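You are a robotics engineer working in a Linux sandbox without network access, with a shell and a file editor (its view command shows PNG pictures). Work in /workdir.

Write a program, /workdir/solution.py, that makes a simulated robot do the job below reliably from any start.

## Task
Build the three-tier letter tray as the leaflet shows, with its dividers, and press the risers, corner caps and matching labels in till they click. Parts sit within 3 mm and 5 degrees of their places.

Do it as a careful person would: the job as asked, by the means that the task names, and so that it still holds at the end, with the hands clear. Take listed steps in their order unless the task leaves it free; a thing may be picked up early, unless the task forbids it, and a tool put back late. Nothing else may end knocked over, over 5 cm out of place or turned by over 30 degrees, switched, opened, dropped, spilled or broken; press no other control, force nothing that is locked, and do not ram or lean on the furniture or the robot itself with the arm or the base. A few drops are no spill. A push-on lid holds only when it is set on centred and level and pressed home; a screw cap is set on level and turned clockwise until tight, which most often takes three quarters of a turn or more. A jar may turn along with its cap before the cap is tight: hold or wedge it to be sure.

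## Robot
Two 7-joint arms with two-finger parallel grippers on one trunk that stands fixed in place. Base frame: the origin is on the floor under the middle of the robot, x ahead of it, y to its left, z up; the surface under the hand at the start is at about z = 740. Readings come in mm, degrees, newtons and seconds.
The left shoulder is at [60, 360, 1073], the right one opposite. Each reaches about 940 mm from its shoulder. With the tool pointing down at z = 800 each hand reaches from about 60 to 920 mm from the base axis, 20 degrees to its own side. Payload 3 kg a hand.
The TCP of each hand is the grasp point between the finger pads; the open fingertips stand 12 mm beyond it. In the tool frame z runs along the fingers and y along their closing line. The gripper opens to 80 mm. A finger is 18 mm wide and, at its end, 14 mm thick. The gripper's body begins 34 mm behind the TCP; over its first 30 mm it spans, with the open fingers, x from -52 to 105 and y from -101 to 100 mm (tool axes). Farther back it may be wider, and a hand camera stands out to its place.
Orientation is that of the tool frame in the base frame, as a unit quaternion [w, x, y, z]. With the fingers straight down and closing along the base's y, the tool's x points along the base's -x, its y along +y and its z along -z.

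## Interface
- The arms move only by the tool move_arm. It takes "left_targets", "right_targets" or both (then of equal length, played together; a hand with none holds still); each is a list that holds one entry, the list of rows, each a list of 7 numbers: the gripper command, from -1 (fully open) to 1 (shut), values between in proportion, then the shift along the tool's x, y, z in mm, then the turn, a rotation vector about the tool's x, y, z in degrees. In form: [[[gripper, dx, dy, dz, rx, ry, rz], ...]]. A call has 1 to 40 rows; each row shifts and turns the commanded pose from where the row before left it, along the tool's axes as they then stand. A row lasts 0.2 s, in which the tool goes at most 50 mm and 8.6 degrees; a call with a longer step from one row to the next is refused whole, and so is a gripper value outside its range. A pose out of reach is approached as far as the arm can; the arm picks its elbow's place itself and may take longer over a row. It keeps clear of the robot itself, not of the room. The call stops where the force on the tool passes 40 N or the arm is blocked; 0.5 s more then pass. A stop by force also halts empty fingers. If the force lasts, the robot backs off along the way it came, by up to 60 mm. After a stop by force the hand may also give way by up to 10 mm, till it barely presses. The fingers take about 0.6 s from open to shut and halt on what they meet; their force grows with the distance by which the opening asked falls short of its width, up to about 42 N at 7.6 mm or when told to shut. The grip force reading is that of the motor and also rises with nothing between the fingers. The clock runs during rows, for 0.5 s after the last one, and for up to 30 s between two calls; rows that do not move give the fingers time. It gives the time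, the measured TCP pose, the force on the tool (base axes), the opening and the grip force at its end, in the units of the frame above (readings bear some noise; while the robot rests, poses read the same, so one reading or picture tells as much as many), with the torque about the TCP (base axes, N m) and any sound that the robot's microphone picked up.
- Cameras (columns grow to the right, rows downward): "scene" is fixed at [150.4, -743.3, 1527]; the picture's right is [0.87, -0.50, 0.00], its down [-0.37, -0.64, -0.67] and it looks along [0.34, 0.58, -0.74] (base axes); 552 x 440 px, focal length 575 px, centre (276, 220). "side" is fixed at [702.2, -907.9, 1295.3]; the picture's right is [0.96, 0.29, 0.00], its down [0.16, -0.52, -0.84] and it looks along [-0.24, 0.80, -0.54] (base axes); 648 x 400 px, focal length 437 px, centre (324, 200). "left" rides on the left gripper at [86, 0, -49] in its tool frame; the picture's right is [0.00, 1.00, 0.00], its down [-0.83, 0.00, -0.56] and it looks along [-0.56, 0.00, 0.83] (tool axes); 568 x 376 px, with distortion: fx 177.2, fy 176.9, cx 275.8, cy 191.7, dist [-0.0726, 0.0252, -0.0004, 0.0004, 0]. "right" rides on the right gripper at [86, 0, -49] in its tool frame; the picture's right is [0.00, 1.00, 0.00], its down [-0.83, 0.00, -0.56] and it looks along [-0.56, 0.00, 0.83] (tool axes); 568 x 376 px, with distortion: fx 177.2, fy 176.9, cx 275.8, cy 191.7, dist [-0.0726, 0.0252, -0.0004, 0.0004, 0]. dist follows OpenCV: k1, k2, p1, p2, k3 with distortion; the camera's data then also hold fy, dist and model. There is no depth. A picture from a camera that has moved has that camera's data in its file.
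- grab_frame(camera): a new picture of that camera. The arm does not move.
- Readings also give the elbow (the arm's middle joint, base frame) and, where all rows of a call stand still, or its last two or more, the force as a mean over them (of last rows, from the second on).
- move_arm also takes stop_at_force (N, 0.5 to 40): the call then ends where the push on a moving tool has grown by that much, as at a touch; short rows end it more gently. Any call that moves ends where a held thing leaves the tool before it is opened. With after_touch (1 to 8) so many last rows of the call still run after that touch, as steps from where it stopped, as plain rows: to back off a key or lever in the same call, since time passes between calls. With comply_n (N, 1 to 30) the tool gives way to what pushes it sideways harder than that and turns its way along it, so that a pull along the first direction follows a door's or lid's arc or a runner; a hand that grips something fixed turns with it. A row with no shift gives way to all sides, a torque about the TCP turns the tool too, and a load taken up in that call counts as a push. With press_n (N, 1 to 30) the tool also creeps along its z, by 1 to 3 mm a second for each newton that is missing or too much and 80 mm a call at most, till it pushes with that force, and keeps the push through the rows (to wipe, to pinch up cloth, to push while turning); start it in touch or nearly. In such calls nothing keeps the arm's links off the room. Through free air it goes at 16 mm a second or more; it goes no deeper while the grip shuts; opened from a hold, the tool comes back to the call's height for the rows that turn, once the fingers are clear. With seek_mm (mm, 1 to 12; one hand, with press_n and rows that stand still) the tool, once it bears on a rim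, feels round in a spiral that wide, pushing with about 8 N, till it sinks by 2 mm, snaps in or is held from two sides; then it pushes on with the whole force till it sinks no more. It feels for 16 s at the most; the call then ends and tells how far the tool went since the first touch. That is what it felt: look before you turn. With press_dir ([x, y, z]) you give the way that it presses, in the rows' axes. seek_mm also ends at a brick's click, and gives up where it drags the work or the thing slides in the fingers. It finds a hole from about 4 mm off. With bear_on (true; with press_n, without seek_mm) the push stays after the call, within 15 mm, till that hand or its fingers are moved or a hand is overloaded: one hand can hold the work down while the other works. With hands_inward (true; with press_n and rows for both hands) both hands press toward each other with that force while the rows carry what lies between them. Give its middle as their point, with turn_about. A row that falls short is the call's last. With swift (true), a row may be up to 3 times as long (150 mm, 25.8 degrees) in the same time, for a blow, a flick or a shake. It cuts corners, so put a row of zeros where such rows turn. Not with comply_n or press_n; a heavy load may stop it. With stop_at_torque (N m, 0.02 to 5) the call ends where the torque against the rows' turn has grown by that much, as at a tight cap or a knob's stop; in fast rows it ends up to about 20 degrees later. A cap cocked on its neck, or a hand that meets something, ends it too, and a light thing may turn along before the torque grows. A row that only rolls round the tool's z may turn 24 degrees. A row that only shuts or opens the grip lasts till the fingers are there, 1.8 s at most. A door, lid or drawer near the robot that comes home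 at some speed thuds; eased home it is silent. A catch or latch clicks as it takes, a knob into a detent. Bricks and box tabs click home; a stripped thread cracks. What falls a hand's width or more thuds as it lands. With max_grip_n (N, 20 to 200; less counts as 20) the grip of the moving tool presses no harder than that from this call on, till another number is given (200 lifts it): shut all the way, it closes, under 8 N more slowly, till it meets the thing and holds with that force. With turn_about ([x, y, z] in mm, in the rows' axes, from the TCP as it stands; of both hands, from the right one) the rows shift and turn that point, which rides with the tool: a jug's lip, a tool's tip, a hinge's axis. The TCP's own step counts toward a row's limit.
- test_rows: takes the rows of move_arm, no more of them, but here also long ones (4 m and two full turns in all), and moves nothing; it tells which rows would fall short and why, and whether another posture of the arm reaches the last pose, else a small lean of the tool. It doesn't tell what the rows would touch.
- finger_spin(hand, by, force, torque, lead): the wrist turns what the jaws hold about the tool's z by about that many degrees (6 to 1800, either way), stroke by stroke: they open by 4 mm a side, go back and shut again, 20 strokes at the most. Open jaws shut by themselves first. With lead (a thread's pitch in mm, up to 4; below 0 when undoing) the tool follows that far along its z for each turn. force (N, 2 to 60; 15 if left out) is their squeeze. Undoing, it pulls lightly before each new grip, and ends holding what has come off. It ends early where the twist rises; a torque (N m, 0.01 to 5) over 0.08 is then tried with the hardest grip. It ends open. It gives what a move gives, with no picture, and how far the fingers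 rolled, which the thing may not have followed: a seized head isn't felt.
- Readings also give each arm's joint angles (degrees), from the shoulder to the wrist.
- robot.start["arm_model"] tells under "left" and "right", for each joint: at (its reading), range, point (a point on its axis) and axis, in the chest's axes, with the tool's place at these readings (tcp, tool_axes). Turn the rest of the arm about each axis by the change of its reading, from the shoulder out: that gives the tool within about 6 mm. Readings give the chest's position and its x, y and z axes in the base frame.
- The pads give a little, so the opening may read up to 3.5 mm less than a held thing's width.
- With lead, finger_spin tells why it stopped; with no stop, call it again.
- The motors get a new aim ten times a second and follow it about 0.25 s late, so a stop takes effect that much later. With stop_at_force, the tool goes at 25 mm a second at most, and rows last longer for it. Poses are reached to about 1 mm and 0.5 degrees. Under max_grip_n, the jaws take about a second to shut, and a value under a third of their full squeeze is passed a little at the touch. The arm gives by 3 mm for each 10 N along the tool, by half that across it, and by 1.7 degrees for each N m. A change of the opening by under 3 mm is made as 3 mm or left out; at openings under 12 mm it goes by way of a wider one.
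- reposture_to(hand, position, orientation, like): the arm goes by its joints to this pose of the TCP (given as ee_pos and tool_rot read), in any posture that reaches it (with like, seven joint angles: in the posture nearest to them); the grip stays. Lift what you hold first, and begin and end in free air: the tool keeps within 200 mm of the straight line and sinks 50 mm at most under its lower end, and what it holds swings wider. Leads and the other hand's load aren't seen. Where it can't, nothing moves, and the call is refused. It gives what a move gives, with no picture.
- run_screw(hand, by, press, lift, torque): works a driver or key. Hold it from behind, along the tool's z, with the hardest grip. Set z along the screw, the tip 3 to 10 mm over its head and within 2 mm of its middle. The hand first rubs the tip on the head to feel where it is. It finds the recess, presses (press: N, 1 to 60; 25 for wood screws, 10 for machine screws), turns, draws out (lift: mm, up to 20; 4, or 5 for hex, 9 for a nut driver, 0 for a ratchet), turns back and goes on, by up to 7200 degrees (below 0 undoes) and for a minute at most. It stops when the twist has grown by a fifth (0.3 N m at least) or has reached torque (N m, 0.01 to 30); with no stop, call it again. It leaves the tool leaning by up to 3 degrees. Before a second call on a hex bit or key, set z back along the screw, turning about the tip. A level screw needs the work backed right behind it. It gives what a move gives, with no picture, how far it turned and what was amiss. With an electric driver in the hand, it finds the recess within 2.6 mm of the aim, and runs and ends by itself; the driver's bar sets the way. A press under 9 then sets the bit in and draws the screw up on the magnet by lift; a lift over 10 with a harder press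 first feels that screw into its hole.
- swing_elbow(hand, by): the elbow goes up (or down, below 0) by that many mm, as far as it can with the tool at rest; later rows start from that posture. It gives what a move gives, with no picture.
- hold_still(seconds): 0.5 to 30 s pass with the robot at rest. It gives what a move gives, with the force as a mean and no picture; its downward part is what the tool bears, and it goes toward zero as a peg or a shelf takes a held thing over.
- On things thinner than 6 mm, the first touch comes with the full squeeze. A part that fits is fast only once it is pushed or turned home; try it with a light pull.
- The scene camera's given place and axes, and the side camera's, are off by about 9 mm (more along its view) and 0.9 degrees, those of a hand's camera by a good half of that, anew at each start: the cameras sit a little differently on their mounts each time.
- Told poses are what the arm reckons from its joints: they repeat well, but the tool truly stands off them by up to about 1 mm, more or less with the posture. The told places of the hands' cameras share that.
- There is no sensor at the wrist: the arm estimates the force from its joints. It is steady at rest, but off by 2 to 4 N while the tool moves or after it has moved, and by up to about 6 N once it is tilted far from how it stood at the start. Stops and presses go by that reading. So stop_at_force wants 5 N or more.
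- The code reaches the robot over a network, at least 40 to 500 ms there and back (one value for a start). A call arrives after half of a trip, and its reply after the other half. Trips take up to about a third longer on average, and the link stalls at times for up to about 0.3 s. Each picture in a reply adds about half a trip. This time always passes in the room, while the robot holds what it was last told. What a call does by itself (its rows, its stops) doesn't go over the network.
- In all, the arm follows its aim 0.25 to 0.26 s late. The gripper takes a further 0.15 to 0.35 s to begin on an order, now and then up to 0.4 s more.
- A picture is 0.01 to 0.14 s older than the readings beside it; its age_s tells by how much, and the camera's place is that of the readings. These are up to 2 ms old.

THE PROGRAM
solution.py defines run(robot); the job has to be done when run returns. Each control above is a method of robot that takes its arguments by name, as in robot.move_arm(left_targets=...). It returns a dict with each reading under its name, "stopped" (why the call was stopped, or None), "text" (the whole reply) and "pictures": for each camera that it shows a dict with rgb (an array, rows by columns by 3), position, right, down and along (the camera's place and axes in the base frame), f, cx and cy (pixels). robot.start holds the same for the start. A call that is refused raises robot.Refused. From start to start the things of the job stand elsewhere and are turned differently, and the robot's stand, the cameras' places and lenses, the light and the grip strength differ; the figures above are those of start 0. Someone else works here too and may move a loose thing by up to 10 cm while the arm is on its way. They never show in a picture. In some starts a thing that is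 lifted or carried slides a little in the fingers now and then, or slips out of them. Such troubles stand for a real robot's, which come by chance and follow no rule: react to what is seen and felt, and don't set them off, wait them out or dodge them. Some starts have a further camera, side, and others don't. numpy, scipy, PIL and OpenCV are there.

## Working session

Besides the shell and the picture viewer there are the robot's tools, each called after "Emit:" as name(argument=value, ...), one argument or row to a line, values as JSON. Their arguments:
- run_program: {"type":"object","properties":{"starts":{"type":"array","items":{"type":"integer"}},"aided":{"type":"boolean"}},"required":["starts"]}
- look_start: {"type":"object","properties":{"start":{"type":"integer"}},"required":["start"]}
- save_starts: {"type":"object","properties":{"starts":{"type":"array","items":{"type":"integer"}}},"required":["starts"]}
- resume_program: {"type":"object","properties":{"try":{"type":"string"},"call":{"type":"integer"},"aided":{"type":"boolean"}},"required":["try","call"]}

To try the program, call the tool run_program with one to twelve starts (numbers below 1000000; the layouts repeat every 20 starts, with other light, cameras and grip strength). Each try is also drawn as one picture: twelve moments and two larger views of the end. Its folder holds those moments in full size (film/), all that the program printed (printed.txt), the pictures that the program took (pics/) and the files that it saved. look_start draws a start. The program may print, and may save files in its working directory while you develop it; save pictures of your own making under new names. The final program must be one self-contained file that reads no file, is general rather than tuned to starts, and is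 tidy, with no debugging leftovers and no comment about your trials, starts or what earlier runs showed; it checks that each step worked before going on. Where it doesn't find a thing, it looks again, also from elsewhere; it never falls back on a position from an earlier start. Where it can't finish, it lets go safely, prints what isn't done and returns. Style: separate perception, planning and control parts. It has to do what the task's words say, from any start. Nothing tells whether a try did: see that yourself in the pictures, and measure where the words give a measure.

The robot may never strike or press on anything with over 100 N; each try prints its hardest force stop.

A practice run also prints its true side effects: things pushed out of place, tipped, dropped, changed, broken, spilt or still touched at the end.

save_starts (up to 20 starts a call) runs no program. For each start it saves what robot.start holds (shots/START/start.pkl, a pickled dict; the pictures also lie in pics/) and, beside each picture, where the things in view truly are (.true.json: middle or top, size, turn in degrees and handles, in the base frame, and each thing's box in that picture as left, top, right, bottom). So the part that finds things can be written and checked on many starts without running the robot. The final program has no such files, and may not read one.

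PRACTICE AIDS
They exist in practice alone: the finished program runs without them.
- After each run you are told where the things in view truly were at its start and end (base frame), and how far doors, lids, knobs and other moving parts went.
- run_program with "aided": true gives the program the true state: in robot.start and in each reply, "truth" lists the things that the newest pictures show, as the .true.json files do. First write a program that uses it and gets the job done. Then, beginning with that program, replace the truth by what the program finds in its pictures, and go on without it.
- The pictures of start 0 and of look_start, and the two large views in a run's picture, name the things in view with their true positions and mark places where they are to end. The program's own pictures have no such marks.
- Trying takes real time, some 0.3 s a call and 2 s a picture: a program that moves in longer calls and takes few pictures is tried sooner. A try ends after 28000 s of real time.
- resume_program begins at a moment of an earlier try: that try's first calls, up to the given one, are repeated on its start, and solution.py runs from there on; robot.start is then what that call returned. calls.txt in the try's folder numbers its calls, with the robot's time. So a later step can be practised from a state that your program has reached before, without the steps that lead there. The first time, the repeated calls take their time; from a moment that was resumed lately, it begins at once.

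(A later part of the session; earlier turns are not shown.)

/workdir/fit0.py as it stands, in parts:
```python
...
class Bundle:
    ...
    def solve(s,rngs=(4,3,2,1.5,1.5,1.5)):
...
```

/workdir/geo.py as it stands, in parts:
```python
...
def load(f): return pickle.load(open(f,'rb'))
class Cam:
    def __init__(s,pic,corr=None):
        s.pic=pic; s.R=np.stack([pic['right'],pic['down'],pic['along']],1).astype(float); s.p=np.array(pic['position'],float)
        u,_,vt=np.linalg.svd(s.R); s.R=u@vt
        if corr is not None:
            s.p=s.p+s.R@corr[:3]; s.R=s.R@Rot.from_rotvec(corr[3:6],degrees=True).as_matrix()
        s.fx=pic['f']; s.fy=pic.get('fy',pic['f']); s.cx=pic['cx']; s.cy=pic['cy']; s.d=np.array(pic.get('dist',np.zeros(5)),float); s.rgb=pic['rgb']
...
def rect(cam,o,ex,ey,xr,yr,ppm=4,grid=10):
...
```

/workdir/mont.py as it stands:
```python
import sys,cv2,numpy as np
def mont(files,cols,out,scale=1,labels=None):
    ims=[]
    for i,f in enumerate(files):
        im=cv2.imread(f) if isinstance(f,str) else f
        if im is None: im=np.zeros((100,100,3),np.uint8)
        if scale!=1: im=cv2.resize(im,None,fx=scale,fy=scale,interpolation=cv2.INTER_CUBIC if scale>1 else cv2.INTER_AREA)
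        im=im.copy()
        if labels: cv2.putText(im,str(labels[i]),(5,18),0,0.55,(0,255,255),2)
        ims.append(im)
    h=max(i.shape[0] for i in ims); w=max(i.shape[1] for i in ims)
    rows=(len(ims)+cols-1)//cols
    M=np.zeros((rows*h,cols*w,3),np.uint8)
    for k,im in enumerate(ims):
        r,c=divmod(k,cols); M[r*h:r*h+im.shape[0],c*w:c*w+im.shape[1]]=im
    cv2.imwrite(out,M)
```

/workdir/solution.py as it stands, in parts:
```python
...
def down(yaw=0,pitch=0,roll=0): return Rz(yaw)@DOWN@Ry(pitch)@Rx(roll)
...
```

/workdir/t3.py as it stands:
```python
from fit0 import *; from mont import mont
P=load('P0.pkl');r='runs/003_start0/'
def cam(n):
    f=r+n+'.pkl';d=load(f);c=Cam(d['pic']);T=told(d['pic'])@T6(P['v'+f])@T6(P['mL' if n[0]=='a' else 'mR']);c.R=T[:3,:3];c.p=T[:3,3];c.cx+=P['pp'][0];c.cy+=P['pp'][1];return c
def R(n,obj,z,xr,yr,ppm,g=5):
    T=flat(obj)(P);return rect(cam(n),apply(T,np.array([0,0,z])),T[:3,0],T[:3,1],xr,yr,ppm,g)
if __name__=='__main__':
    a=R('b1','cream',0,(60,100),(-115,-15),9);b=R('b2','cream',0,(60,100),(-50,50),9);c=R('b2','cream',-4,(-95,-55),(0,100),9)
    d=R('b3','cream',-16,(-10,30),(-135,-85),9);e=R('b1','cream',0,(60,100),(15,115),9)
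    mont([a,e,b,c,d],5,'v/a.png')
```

View /workdir/v/a.png

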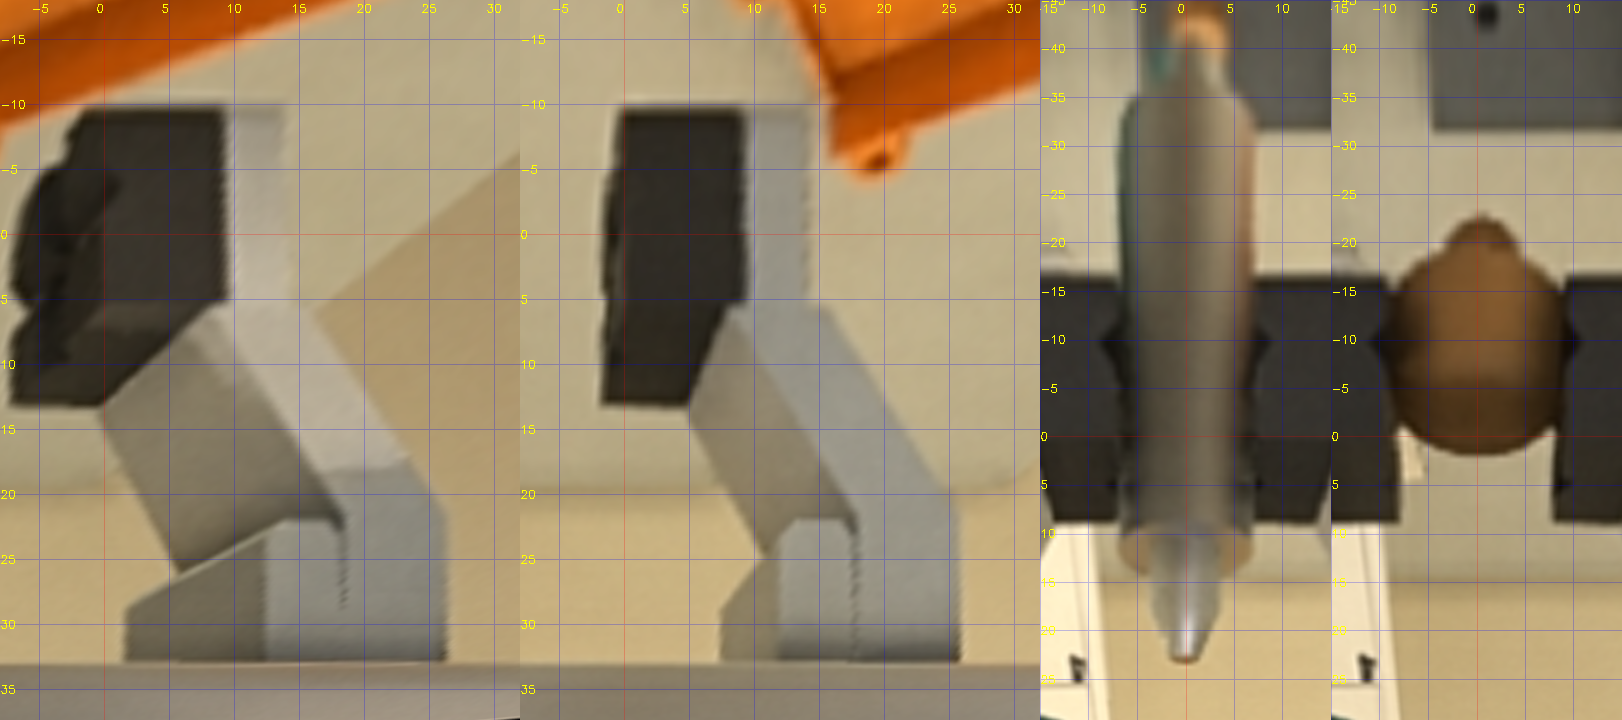

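```bash
cd /workdir
cat > t7.py <<'E'
from t3 import *
a=R('b3','cream',-16.2,(20,90),(-130,-95),12,5);b=R('a3','teal',-16.2,(20,90),(-130,-95),12,5)
d=load('runs/003_start0/a7.pkl');P['vruns/003_start0/a7.pkl']=np.zeros(6)
c=rect(cam('a1'),[540,-30,740],[0,1,0],[1,0,0],(-260,260),(100,240),1.6,20)
h=Cam(load('runs/004_start0/h0.pkl')['pic'])
mont([a,b,c,h.rgb[:,:,::-1].copy()[:300,300:]],2,'v/a.png')
# leaflet corners by triangulation
def tri(obs):
    A=0;bb=0
    for c,uv in obs:
        d=c.ray([uv])[0];M=np.eye(3)-np.outer(d,d);A=A+M;bb=bb+M@c.p
    return np.linalg.solve(A,bb)
s=Cam(load('runs/004_start0/h0s.pkl')['pic'])
for n,(a,b) in dict(bl=((501,43),(451,181)),br=((365,163),(465,308)),tr=((404,228),(632,183))).items(): print(n,tri([(h,a),(s,b)]))
print(s.onz([(465,308),(451,181),(598,325)],740), h.onz([(501,43),(365,163)],740))
E
python3 t7.py
```

```text
bl [733.05  70.5  750.7 ]
br [ 776.27 -352.27  751.31]
tr [ 918.1  -373.71 1005.43]
[[ 780.51 -338.54  740.  ]
 [ 734.79   91.93  740.  ]
 [ 988.36 -314.47  740.  ]] [[ 744.26   62.34  740.  ]
 [ 788.35 -380.11  740.  ]]
```

View /workdir/v/a.png

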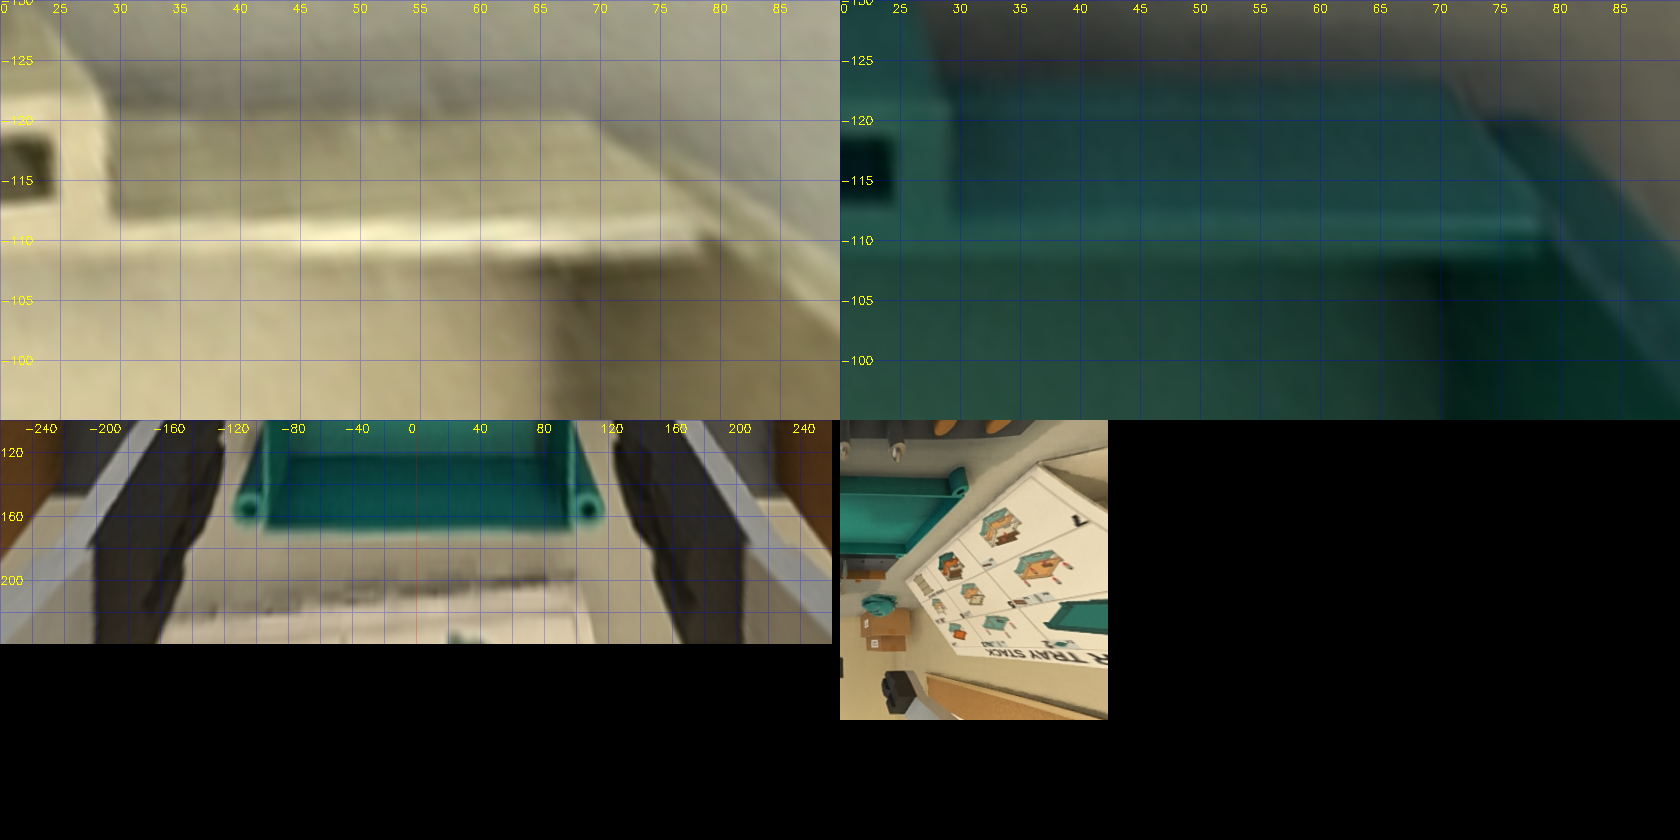

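```bash
cd /workdir; mkdir -p src; cat > src/00_head.py <<'E'
"""Build the three-tier letter tray in the order of its leaflet.

Lengths are in mm, angles in degrees, forces in newtons. A pose is a 4x4 matrix.

  geometry    poses, and the shapes of the parts and of the hand
  perception  finds the parts in the hand cameras' pictures and fits their edges
  planning    chooses grasps and routes that keep the hand clear of everything
  control     moves the arms and feels for contact
  job         the leaflet's steps, each checked before the next
"""
import itertools

import cv2
import numpy as np
from scipy.spatial.transform import Rotation

E
cat > src/10_geometry.py <<'E'

# ======================================================================== geometry

UP = np.array([0.0, 0.0, 1.0])
TABLE_Z = 740.0


def pose(xyz=(0, 0, 0), yaw=0.0):
    return twist([*xyz, 0, 0, yaw])


def twist(vector):
    """The pose with this shift (first three) and rotation vector (last three)."""
    matrix = np.eye(4)
    matrix[:3, :3] = Rotation.from_rotvec(np.asarray(vector[3:6], float), degrees=True).as_matrix()
    matrix[:3, 3] = vector[:3]
    return matrix


def untwist(matrix):
    return np.r_[matrix[:3, 3], Rotation.from_matrix(matrix[:3, :3]).as_rotvec(degrees=True)]


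def inv(matrix):
    result = np.eye(4)
    result[:3, :3] = matrix[:3, :3].T
    result[:3, 3] = -matrix[:3, :3].T @ matrix[:3, 3]
    return result


def apply(matrix, points):
    return np.asarray(points, float) @ matrix[:3, :3].T + matrix[:3, 3]


def shifted(matrix, offset):
    return pose(offset) @ matrix


def raised(matrix, height):
    return shifted(matrix, height * UP)


def nudged(matrix, vector):
    """Shift a pose and turn it about its own origin, both in the outer axes."""
    result = matrix.copy()
    result[:3, :3] = twist(vector)[:3, :3] @ matrix[:3, :3]
    result[:3, 3] += vector[:3]
    return result


def difference(a, b):
    """The vector that nudges pose b onto pose a."""
    turn = Rotation.from_matrix(a[:3, :3] @ b[:3, :3].T).as_rotvec(degrees=True)
    return np.r_[a[:3, 3] - b[:3, 3], turn]


def wrap(angle):
    return (angle + 180.0) % 360.0 - 180.0


def yaw_of(matrix):
    return np.degrees(np.arctan2(matrix[1, 0], matrix[0, 0]))


def tilt_of(matrix):
    return np.degrees(np.arccos(np.clip(matrix[2, 2], -1, 1)))


def tool_pose(xyz, yaw=0.0, pitch=0.0):
    """A tool that points down. At yaw 0 its camera is on the robot's side; pitch raises the camera."""
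    return pose(xyz, yaw) @ twist([0, 0, 0, 0, 180 + pitch, 0])


def tool_yaw(tool):
    return np.degrees(np.arctan2(-tool[0, 1], tool[1, 1]))


def norm(vectors):
    return np.linalg.norm(vectors, axis=-1)


class Edges:
    """Sample points on edges, with their tangents.

    dark points to the side known to be darker (or is zero), twin leads to a close parallel
    edge (or is zero), and weight says how far the edge is to be trusted.
    """

    FIELDS = ("point", "tangent", "dark", "twin", "weight")

    def __init__(self, point, tangent, dark=(0, 0, 0), twin=(0, 0, 0), weight=1.0):
        self.point = np.asarray(point, float).reshape(-1, 3)
        self.tangent, self.dark, self.twin = (
            np.broadcast_to(np.asarray(v, float), self.point.shape) for v in (tangent, dark, twin))
        self.weight = np.broadcast_to(np.asarray(weight, float), len(self.point))

    @staticmethod
    def join(parts):
        return Edges(*(np.concatenate([getattr(p, name) for p in parts]) for name in Edges.FIELDS))

    @staticmethod
    def line(a, b, step=1.5, **kind):
        a, b = np.array(a, float), np.array(b, float)
        count = max(2, int(norm(b - a) / step))
        return Edges(a + (b - a) * ((np.arange(count) + 0.5) / count)[:, None], (b - a) / count, **kind)

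    @staticmethod
    def ring(centre, radius, span=(0, 360), hole=False, step=1.0, **kind):
        arc = np.radians(span[1] - span[0])
        count = max(6, int(arc * radius / step))
        angle = np.radians(span[0]) + arc * (np.arange(count) + 0.5) / count
        out = np.c_[np.cos(angle), np.sin(angle), np.zeros(count)]
        return Edges(np.array(centre) + radius * out, np.cross(UP, out) * arc * radius / count,
                     dark=-out * hole, **kind)

    def moved(self, matrix):
        turn = matrix[:3, :3].T
        return Edges(apply(matrix, self.point), self.tangent @ turn, self.dark @ turn,
                     self.twin @ turn, self.weight)

    def only(self, keep):
        return Edges(*(getattr(self, name)[keep] for name in Edges.FIELDS))


class Shape:
    """A rigid thing made of boxes and upright cones, with the edges that show in a picture."""

    def __init__(self, boxes=(), cones=(), edges=(), outlined=()):
        self.boxes = np.sort(np.array(boxes, float).reshape(-1, 3, 2), axis=2)   # per axis: from, to
        self.cones = np.array(cones, float).reshape(-1, 6)                        # x, y, z0, z1, r0, r1
        self.edges = Edges.join(edges) if edges else None
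        self.outlined = outlined                                                  # cones whose sides show
        self.skin = self._skin()

    def _skin(self, step=5.0):
        """Points spread over the surface, for the clearance checks."""
        points = []
        for box in self.boxes:
            axes = [np.linspace(lo, hi, 2 + int((hi - lo) / step)) for lo, hi in box]
            grid = np.stack(np.meshgrid(*axes, indexing="ij"), -1).reshape(-1, 3)
            on_face = (grid[:, :, None] == box).any(2)
            on_grid = (np.round(grid / step) % 3 == 0).any(1)
            points.append(grid[(on_face.sum(1) >= 2) | (on_face.any(1) & on_grid)])
        for x, y, z0, z1, r0, r1 in self.cones:
            for share in np.linspace(0, 1, 2 + int((z1 - z0) / step)):
                radius = r0 + share * (r1 - r0)
                points.append(Edges.ring((x, y, z0 + share * (z1 - z0)), radius, step=step).point)
        return np.vstack(points)

    def edges_from(self, eye):
        """The fixed edges, and the sides of the round parts as seen from this point."""
        parts = [self.edges]
        for index in self.outlined:
            x, y, z0, z1, r0, r1 = self.cones[index]
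            toward = eye[:2] - (x, y)
            radius_at_eye = r0 + (r1 - r0) * (eye[2] - z0) / (z1 - z0)
            if abs(radius_at_eye) < 0.95 * norm(toward):
                spread = np.arccos(radius_at_eye / norm(toward))
                for angle in np.arctan2(toward[1], toward[0]) + np.array([-spread, spread]):
                    c, s = np.cos(angle), np.sin(angle)
                    parts.append(Edges.line((x + r0 * c, y + r0 * s, z0), (x + r1 * c, y + r1 * s, z1),
                                            step=1.0, weight=0.5))
        return Edges.join(parts)

    def hides(self, eye, points, margin):
        """Which points this shape, grown by margin, hides from the eye."""
        way = points - eye
        hidden = np.zeros(len(points), bool)
        with np.errstate(all="ignore"):
            for box in self.boxes:
                t0, t1 = (box[:, 0] - margin - eye) / way, (box[:, 1] + margin - eye) / way
                enter, leave = np.minimum(t0, t1).max(1), np.maximum(t0, t1).min(1)
                hidden |= (enter < leave) & (enter < 1) & (leave > 0)
            for x, y, z0, z1, r0, r1 in self.cones:
                offset, radius = eye[:2] - (x, y), min(r0, r1) + margin
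                a, b = (way[:, :2] ** 2).sum(1), way[:, :2] @ offset
                root = np.sqrt(b * b - a * (offset @ offset - radius ** 2))
                t0, t1 = (z0 - margin - eye[2]) / way[:, 2], (z1 + margin - eye[2]) / way[:, 2]
                enter = np.maximum((-b - root) / a, np.minimum(t0, t1))
                leave = np.minimum((-b + root) / a, np.maximum(t0, t1))
                hidden |= (enter < leave) & (enter < 1) & (leave > 0)
        return hidden

    def distance(self, points):
        """How far the nearest of the points is from this shape; below zero if it is inside."""
        nearest = np.inf
        if len(points):
            for box in self.boxes:
                gap = np.maximum(box[:, 0] - points, points - box[:, 1])
                nearest = min(nearest, (norm(np.maximum(gap, 0)) + np.minimum(gap.max(1), 0)).min())
            for x, y, z0, z1, r0, r1 in self.cones:
                gap = np.c_[norm(points[:, :2] - (x, y)) - max(r0, r1),
                            np.maximum(z0 - points[:, 2], points[:, 2] - z1)]
                nearest = min(nearest, (norm(np.maximum(gap, 0)) + np.minimum(gap.max(1), 0)).min())
        return nearest


def outline(xs, ys, z, inside_dark=False, trim=1.0, step=1.5, **kind):
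    """The four edges of a level rectangle."""
    edges = []
    for sign, x, y in zip((1, -1), xs, ys):
        edges.append(Edges.line((x, ys[0] + trim, z), (x, ys[1] - trim, z), min(step, 1.0),
                                dark=(sign * inside_dark, 0, 0), **kind))
        edges.append(Edges.line((xs[0] + trim, y, z), (xs[1] - trim, y, z), step,
                                dark=(0, sign * inside_dark, 0), **kind))
    return edges


def strip(a, b, across, **kind):
    """Both edges of a narrow face whose middle runs from a to b."""
    half = np.array(across, float) / 2
    return [Edges.line(a + s * half, b + s * half, twin=-2 * s * half, **kind) for s in (-1, 1)]


# A tray's origin is under the middle of its floor, and its label pocket is at -y.
TRAY_HEIGHT, TRAY_FLOOR, TEAL_FEET = 30.0, 2.5, 2.0
WALL_X, WALL_Y, WALL = 79.6, 109.3, 2.7
CORNERS = [(-88.0, -98.0), (88.0, -98.0), (-88.0, 98.0), (88.0, 98.0)]
POCKET_Y, POCKET_TOP, POCKET_FLOOR = -115.6, 13.8, 2.0
SLOT_YS, RIB_TOP = (-30.0, 39.8), 27.0
PIN = 8.0
RISER_BODY, RISER_TOP = 41.5, 53.0
CAP_HEAD = 11.0
LABEL_SIZE, DIVIDER_SIZE = (48.0, 5.0, 28.0), (155.0, 3.0, 38.0)
RACK_SIZE, RACK_ROW, RACK_DEPTH = (330.0, 90.0, 14.0), 27.0, 8.0
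RACK_HOLES, RACK_LABELS, RACK_DIVIDER = (-125.0, -75.0, -25.0, 25.0, 75.0, 125.0), (-128.0, -49.0), 78.0
LEAFLET_SIZE, LEAFLET_LEAN = (425.0, 300.0), 30.0


def tray_shape(ribbed=False):
    top, half = TRAY_HEIGHT, WALL / 2
    width, length = WALL_X + half, WALL_Y + half
    boxes = [[(-width, width), (-length, length), (0, TRAY_FLOOR)],
             [(-width, width), (WALL_Y - half, length), (0, top)],
             [(-width, width), (-length - 1, half - WALL_Y), (0, POCKET_TOP)],
             [(-29, 29), (-122, -length), (0, POCKET_TOP)]]
    edges = outline((-24.4, 24.4), (POCKET_Y - 2.8, POCKET_Y + 2.8), POCKET_TOP, inside_dark=True)
    edges += strip((-76, WALL_Y, top), (76, WALL_Y, top), (0, WALL, 0), step=4, weight=0.4)
    for s in (-1, 1):
        boxes.append([(s * (WALL_X - half), s * width), (-length, length), (0, top)])
        edges += strip((s * WALL_X, -88, top), (s * WALL_X, 88, top), (WALL, 0, 0), step=4, weight=0.4)
        for y, side in itertools.product(SLOT_YS * ribbed, (-1, 1)):
            boxes.append([(s * 72.3, s * WALL_X), (y + side * 2.1, y + side * 4.65), (0, RIB_TOP)])
    for x, y in CORNERS:
        outward = 0 if x > 0 else 180
        edges.append(Edges.ring((x, y, top), 4.05, hole=True, step=0.8))
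        edges.append(Edges.ring((x, y, top), 9.0, (outward - 120, outward + 120)))
    return Shape(boxes, [(x, y, 0, top, 9, 9) for x, y in CORNERS], edges)


def riser_shape():
    cones = [(0, 0, 0, RISER_BODY, 7, 7), (0, 0, RISER_BODY, RISER_TOP - 6, 3.8, 3.8),
             (0, 0, RISER_TOP - 6, RISER_TOP, 3.8, 1.5), (0, 0, -3, 0, 3.8, 3.8), (0, 0, -PIN, -3, 1.5, 3.8)]
    edges = [Edges.ring((0, 0, RISER_BODY), 7, step=0.7), Edges.ring((0, 0, 0), 7, step=0.7, weight=0.5),
             Edges.ring((0, 0, RISER_TOP), 1.5, step=0.5), Edges.ring((0, 0, -PIN), 1.5, step=0.5)]
    return Shape(cones=cones, edges=edges, outlined=range(5))


def cap_shape():
    cones = [(0, 0, 0, CAP_HEAD, 9, 9), (0, 0, -3, 0, 3.8, 3.8), (0, 0, -PIN, -3, 1.5, 3.8)]
    edges = [Edges.ring((0, 0, CAP_HEAD), 9, step=0.7), Edges.ring((0, 0, 0), 9, step=0.7, weight=0.5),
             Edges.ring((0, 0, -PIN), 1.5, step=0.5)]
    return Shape(cones=cones, edges=edges, outlined=range(3))


def plate_shape(size):
    """A label or divider standing on its lower edge, with its length along x."""
    x, y, top = size[0] / 2, size[1] / 2, size[2]
    edges = []
    for z in (0, top):
        edges += strip((1 - x, 0, z), (x - 1, 0, z), (0, 2 * y, 0))
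        edges += [Edges.line((s * x, 0.5 - y, z), (s * x, y - 0.5, z), step=0.5) for s in (-1, 1)]
    for s in (-1, 1):
        edges += strip((s * x, 0, 1), (s * x, 0, top - 1), (0, 2 * y, 0), step=1.0)
    return Shape([[(-x, x), (-y, y), (0, top)]], edges=edges)


def rack_shape():
    """The dark block that the small parts stand in; its origin is in the middle of its top."""
    x, y = RACK_SIZE[0] / 2, RACK_SIZE[1] / 2
    return Shape([[(-x, x), (-y, y), (-RACK_SIZE[2], 0)]], edges=outline((-x, x), (-y, y), 0, step=3))


PAD_X, PAD_TOP, PAD_TIP, PAD_THICKNESS = 9.64, -4.5, 9.7, 9.2
FINGER_TIP = 12.0
HAND_BODY = [[(-24, 24), (-101, 101), (-112, -34)], [(-52, -24), (-17, 17), (-81, -42)],
             [(72, 111), (-14, 14), (-81, -45)], [(24, 75), (-6, 6), (-98, -64)],
             [(0, 68), (0, 90), (-160, -110)]]


def hand_shape(opening):
    """The gripper with its camera and wrist, in the tool's frame. Its edges are those of the pads."""
    boxes, edges = list(HAND_BODY), []
    for s in (-1, 1):
        for x, (y0, y1), zs in ((9.6, (0, 14.5), (-6, FINGER_TIP)), (10, (8, 20), (-13, -6)),
                                (11, (12, 26), (-22, -13)), (12, (10, 26.5), (-34, -22))):
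            boxes.append([(-x, x), (s * (opening / 2 + y0), s * (opening / 2 + y1)), zs])
        inner, outer = s * (opening / 2 + 1.5), s * (opening / 2 + PAD_THICKNESS)
        edges += [Edges.line((PAD_X, inner, PAD_TIP), (PAD_X, outer - s, PAD_TIP), 0.7, dark=(0, 0, -1)),
                  Edges.line((-PAD_X, inner, PAD_TOP), (-PAD_X, outer - s, PAD_TOP), 0.7, dark=(1, 0, 0)),
                  Edges.line((PAD_X, outer, PAD_TOP + 1), (PAD_X, outer, PAD_TIP - 1), 1.0, dark=(0, -s, 0)),
                  Edges.line((PAD_X - 2, outer, PAD_TOP), (1 - PAD_X, outer, PAD_TOP), 1.5, dark=(0, -s, 0))]
    return Shape(boxes, [(0, 0, -300, -108, 46, 46)], edges)


TRAY, RIBBED_TRAY = tray_shape(), tray_shape(ribbed=True)
RISER, CAP, RACK = riser_shape(), cap_shape(), rack_shape()
LABEL, DIVIDER = plate_shape(LABEL_SIZE), plate_shape(DIVIDER_SIZE)


class Thing:
    """Something on the table. Its pose is kept relative to whatever it stands in."""

    def __init__(self, name, shape, local, parent=None):
        self.name, self.shape, self.local, self.parent = name, shape, local, parent

    @property
    def pose(self):
        return self.local if self.parent is None else self.parent.pose @ self.local

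    @pose.setter
    def pose(self, value):
        self.local = value if self.parent is None else inv(self.parent.pose) @ value

    def attach(self, parent, local=None):
        world = self.pose
        self.parent = parent
        if local is None:
            self.pose = world
        else:
            self.local = local

    @property
    def root(self):
        return self if self.parent is None else self.parent.root

E
cat > src/20_vision.py <<'E'

# ====================================================================== perception

NOMINAL_MOUNT = np.array([[0, -0.8268, -0.5625, 86.0], [1, 0, 0, 0], [0, -0.5625, 0.8268, -48.3], [0, 0, 0, 1]])
COARSE, FINE = (8, 6, 4, 3, 2, 1.5, 1.5), (3, 2, 1.5, 1.5)


class View:
    """One picture of a hand's camera. mount is where that camera really sits on the tool."""

    def __init__(self, picture, opening, mount=NOMINAL_MOUNT, offset=(0, 0, 0)):
        told = np.eye(4)
        told[:3, :3] = Rotation.from_matrix(np.c_[picture["right"], picture["down"], picture["along"]]).as_matrix()
        told[:3, 3] = np.array(picture["position"]) - offset
        self.tool = told @ inv(NOMINAL_MOUNT)
        self.mount, self.hand = mount, hand_shape(opening)
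        self.image = np.asarray(picture["rgb"], np.float32)
        self.focal = np.array([picture["f"], picture.get("fy", picture["f"])])
        self.centre = np.array([picture["cx"], picture["cy"]]) - 0.5
        self.lens = np.array(picture.get("dist", np.zeros(5)), float)

    @property
    def camera(self):
        return self.tool @ self.mount

    def project(self, points):
        local = apply(inv(self.camera), points)
        depth = np.maximum(local[..., 2], 0.3 * norm(local[..., :2]) + 1e-6)
        x, y = local[..., 0] / depth, local[..., 1] / depth
        k1, k2, p1, p2, k3 = self.lens
        r2 = x * x + y * y
        scale = 1 + r2 * (k1 + r2 * (k2 + r2 * k3))
        return np.stack([x * scale + 2 * p1 * x * y + p2 * (r2 + 2 * x * x),
                         y * scale + p1 * (r2 + 2 * y * y) + 2 * p2 * x * y], -1) * self.focal + self.centre

    def sample(self, pixels):
        pixels = pixels.astype(np.float32)
        return cv2.remap(self.image, pixels[..., 0], pixels[..., 1], cv2.INTER_CUBIC, None, cv2.BORDER_REPLICATE)

    def colours(self, points):
        return self.sample(self.project(points)[None])[0]

    def sees(self, points, blockers=(), hand_margin=0.7):
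        """Which points lie in the picture, behind neither the hand nor the (shape, pose, margin) given."""
        pixels, eye = self.project(points), self.camera[:3, 3]
        seen = ((pixels > 3) & (pixels < np.array(self.image.shape[1::-1]) - 4)).all(1)
        for shape, where, margin in [(self.hand, self.tool, hand_margin)] + list(blockers):
            if margin is not None and seen.any():
                back = inv(where)
                seen[seen] = ~shape.hides(apply(back, eye), apply(back, points[seen]), margin)
        return seen


class Match:
    """Model edges compared with a picture: how far across each lies the picture's nearest edge."""

    def __init__(self, view, edges, reach):
        self.point = edges.point
        self.pixel = view.project(edges.point)
        slope = np.stack([view.project(edges.point + 0.05 * axis) - self.pixel for axis in np.eye(3)], -1) / 0.05
        along = np.einsum("nij,nj->ni", slope, edges.tangent)
        length = norm(along) + 1e-9
        self.normal = np.c_[along[:, 1], -along[:, 0]] / length[:, None]
        self.slope = np.einsum("ni,nij->nj", self.normal, slope)
        twin_gap = np.abs((self.slope * edges.twin).sum(1))
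        blurred = np.where(norm(edges.twin) > 0, np.clip((twin_gap - 1.5) / 2.5, 0.2, 1) ** 2, 1)
        self.share = edges.weight * np.minimum(length, 1.5)
        self.offset, self.contrast = self._search(view, np.sign((self.slope * edges.dark).sum(1)), reach)
        self.weight = self.share * self.contrast ** 2 / (self.contrast ** 2 + 15 ** 2) * (blurred if reach < 3.5 else 1)

    def _search(self, view, dark_side, reach):
        if not len(self.point):
            return np.zeros(0), np.zeros(0)
        steps = np.arange(-reach - 1.0, reach + 1.01, 0.5)
        line = self.pixel[:, None] + steps[:, None] * self.normal[:, None]
        sideways = self.normal[:, None, ::-1] * (-1, 1)
        profile = sum(view.sample(line + k * sideways) for k in (-0.8, 0, 0.8)) / 3
        change = profile[:, 2:] - profile[:, :-2]
        strength, steps = norm(change), steps[1:-1]
        middle = strength[:, 1:-1]
        peak = (middle >= strength[:, 2:]) & (middle > strength[:, :-2])
        peak &= change[:, 1:-1].sum(2) * dark_side[:, None] <= 0
        merit = peak * np.sqrt(middle) * np.exp(-(steps[1:-1] / reach) ** 2)
        best, rows = merit.argmax(1) + 1, np.arange(len(merit))
        before, at, after = (strength[rows, best + k] for k in (-1, 0, 1))
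        offset = steps[best] + 0.25 * (before - after) / np.minimum(before - 2 * at + after, -1e-6)
        found = merit.max(1) > 0
        return offset * found, at * found

    def jacobian(self, frame):
        """Pixels per mm and per degree of the model's motion, along and about the axes of frame."""
        slope = self.slope @ frame[:3, :3]
        return np.c_[slope, np.radians(np.cross(apply(inv(frame), self.point), slope))]

    @property
    def agreeing(self):
        return (self.share * (np.abs(self.offset) < 0.7) * np.clip(self.contrast / 8 - 0.5, 0, 1)).sum()


def solve_robustly(jacobian, offset, weight, reach, drift, spread):
    """The step that best explains the offsets, given how far each unknown has drifted and may spread."""
    step, prior = np.zeros(len(spread)), 1 / np.asarray(spread, float) ** 2
    for _ in range(6):
        trust = weight / (1 + ((offset - jacobian @ step) / (0.3 * reach)) ** 2) / 0.5 ** 2
        information = jacobian.T @ (jacobian * trust[:, None]) + np.diag(prior)
        step = np.linalg.solve(information, jacobian.T @ (trust * offset) - prior * drift)
    return step, np.linalg.inv(information)


def match_group(view, group, others, reach):
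    """Match the edges of the (shape, pose) pairs in group; these and the others may hide them."""
    eye = view.camera[:3, 3]
    edges = Edges.join([shape.edges_from(apply(inv(where), eye)).moved(where) for shape, where in group])
    blockers = [(s, p, -0.3) for s, p in group] + [(s, p, 0.7) for s, p in others]
    return Match(view, edges.only(view.sees(edges.point, blockers)), reach)


def match_pads(view, reach):
    edges = view.hand.edges.moved(view.tool)
    return Match(view, edges, reach)


class Fit:
    """The pose at which a rigid group of shapes best agrees with some views.

    members are (shape, pose in the group); spread is how far the guess may be off, along and
    about its own axes. score is the share of the visible edges that the pictures confirm.
    """

    def __init__(self, members, guess, views, spread, reaches=FINE, others=()):
        self.pose = guess
        for reach in reaches:
            group = [(shape, self.pose @ local) for shape, local in members]
            matches = [match_group(view, group, others, reach) for view in views]
            step, covariance = solve_robustly(
                np.vstack([m.jacobian(self.pose) for m in matches]),
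                np.concatenate([m.offset for m in matches]), np.concatenate([m.weight for m in matches]),
                reach, untwist(inv(guess) @ self.pose), spread)
            self.pose = self.pose @ twist(step)
        self.matches = matches
        self.support = sum(m.agreeing for m in matches)
        self.score = self.support / max(sum(m.share.sum() for m in matches), 1.0)
        self.error = np.sqrt(np.diag(covariance))


def calibrate(views, sightings):
    """Where a camera sits on its tool, from its own finger pads and from trays seen from several sides.

    sightings are (tray, its views). The trays' poses are refined along with the camera's.
    """
    guesses = [tray.pose for tray, _ in sightings]
    told = [view.tool for view in views]
    correction = np.eye(4)
    count = 6 * (1 + len(sightings) + len(views))
    spread = np.r_[[5, 5, 5, 1, 1, 1], [20, 20, 3, 0.1, 0.1, 5] * len(sightings), ([0.3] * 3 + [0.06] * 3) * len(views)]
    for reach, with_trays in [(r, False) for r in (14, 10, 7, 5, 3)] + [(r, True) for r in COARSE + (1.5,)]:
        blocks = []
        for view in views:
            match = match_pads(view, min(reach, 3) if with_trays else reach)
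            blocks.append((match, {0: -match.jacobian(view.tool)}))
        for index, (tray, tray_views) in enumerate(sightings * with_trays):
            for view in tray_views:
                match = match_group(view, [(tray.shape, tray.pose)], (), reach)
                moved = -match.jacobian(view.tool)
                blocks.append((match, {0: moved, 1 + index: match.jacobian(tray.pose),
                                       1 + len(sightings) + views.index(view): moved}))
        rows = []
        for match, columns in blocks:
            rows.append(np.zeros((len(match.offset), count)))
            for index, block in columns.items():
                rows[-1][:, 6 * index:6 * index + 6] = block
        drift = np.concatenate([untwist(correction)]
                               + [untwist(inv(g) @ tray.pose) for g, (tray, _) in zip(guesses, sightings)]
                               + [untwist(inv(t) @ view.tool) for t, view in zip(told, views)])
        step, _ = solve_robustly(np.vstack(rows), np.concatenate([m.offset for m, _ in blocks]),
                                 np.concatenate([m.weight for m, _ in blocks]), reach, drift, spread)
        steps = [twist(s) for s in step.reshape(-1, 6)]
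        correction = steps[0] @ correction
        for (tray, _), move in zip(sightings, steps[1:]):
            tray.pose = tray.pose @ move
        for view, move in zip(views, steps[1 + len(sightings):]):
            view.tool, view.mount = view.tool @ move, correction @ NOMINAL_MOUNT
    pads = [match_pads(view, 1.5) for view in views]
    return correction @ NOMINAL_MOUNT, sum(m.agreeing for m in pads) / sum(m.share.sum() for m in pads)

E
cat > build.sh <<'E'
#!/bin/bash
cd /workdir; cat src/*.py "$@" > solution.py; cat src/*.py > lib.py
E
chmod +x build.sh; ./build.sh
cat > dbg.py <<'E'
from lib import *
import pickle
from mont import mont
np.set_printoptions(precision=2,suppress=True,linewidth=170)
def load(f): return pickle.load(open(f,'rb'))
def draw(view,matches,sc=3,crop=None):
    im=cv2.resize(np.ascontiguousarray(view.image.astype(np.uint8)[:,:,::-1]),None,fx=sc,fy=sc,interpolation=cv2.INTER_CUBIC)
    for m in matches:
        for p,o,c in zip(m.pixel,m.offset,m.contrast):
            cv2.circle(im,tuple(np.round(((p+.5)*sc-.5)*16).astype(int)),14,(0,255,0) if abs(o)<.7 and c>6 else (255,0,255),-1,cv2.LINE_AA,4)
    if crop=='auto':
        p=np.vstack([m.pixel for m in matches]);lo=np.maximum(p.min(0)-10,0);hi=p.max(0)+10;crop=(*lo.astype(int),*hi.astype(int))
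    if crop: im=im[int(crop[1]*sc):int(crop[3]*sc),int(crop[0]*sc):int(crop[2]*sc)]
    return im
E
cat > t8.py <<'E'
from dbg import *
import time
def V(f): d=load(f); return View(d['pic'],d['open'])
vs=[V(f'runs/003_start0/{n}.pkl') for n in 'a1 a2 a3 a4 a6 a8'.split()]
teal=Thing('t',TRAY,pose([547,-31,742],-90))
t=time.time();m,s=calibrate(vs,[(teal,vs)]);print(time.time()-t,untwist(inv(NOMINAL_MOUNT)@m),s,untwist(teal.pose))
for n in 'a1 a2 a3 a4 a5 a6 a7 a8'.split():
    v=V(f'runs/003_start0/{n}.pkl');v.mount=m;t=time.time()
    f=Fit([(TRAY,np.eye(4))],teal.pose,[v],[5,5,.7,.15,.15,3]);print(n,untwist(inv(teal.pose)@f.pose),f.score.round(2),f.support.round(),f.error,round(time.time()-t,2))
E
python3 t8.py
```

```text
0.20700645446777344 [-0.06 -2.31 -3.76 -0.35 -0.07 -0.23] 0.8693901064072321 [547. -31. 742.   0.   0. -90.]
a1 [0. 0. 0. 0. 0. 0.] 0.0 0.0 [5.   5.   0.7  0.15 0.15 3.  ] 0.01
a2 [0. 0. 0. 0. 0. 0.] 0.0 0.0 [5.   5.   0.7  0.15 0.15 3.  ] 0.01
a3 [0. 0. 0. 0. 0. 0.] 0.0 0.0 [5.   5.   0.7  0.15 0.15 3.  ] 0.01
a4 [0. 0. 0. 0. 0. 0.] 0.0 0.0 [5.   5.   0.7  0.15 0.15 3.  ] 0.01
a5 [0. 0. 0. 0. 0. 0.] 0.0 0.0 [5.   5.   0.7  0.15 0.15 3.  ] 0.01
a6 [0. 0. 0. 0. 0. 0.] 0.0 0.0 [5.   5.   0.7  0.15 0.15 3.  ] 0.01
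a7 [0. 0. 0. 0. 0. 0.] 0.0 0.0 [5.   5.   0.7  0.15 0.15 3.  ] 0.01
a8 [0. 0. 0. 0. 0. 0.] 0.0 0.0 [5.   5.   0.7  0.15 0.15 3.  ] 0.01
```

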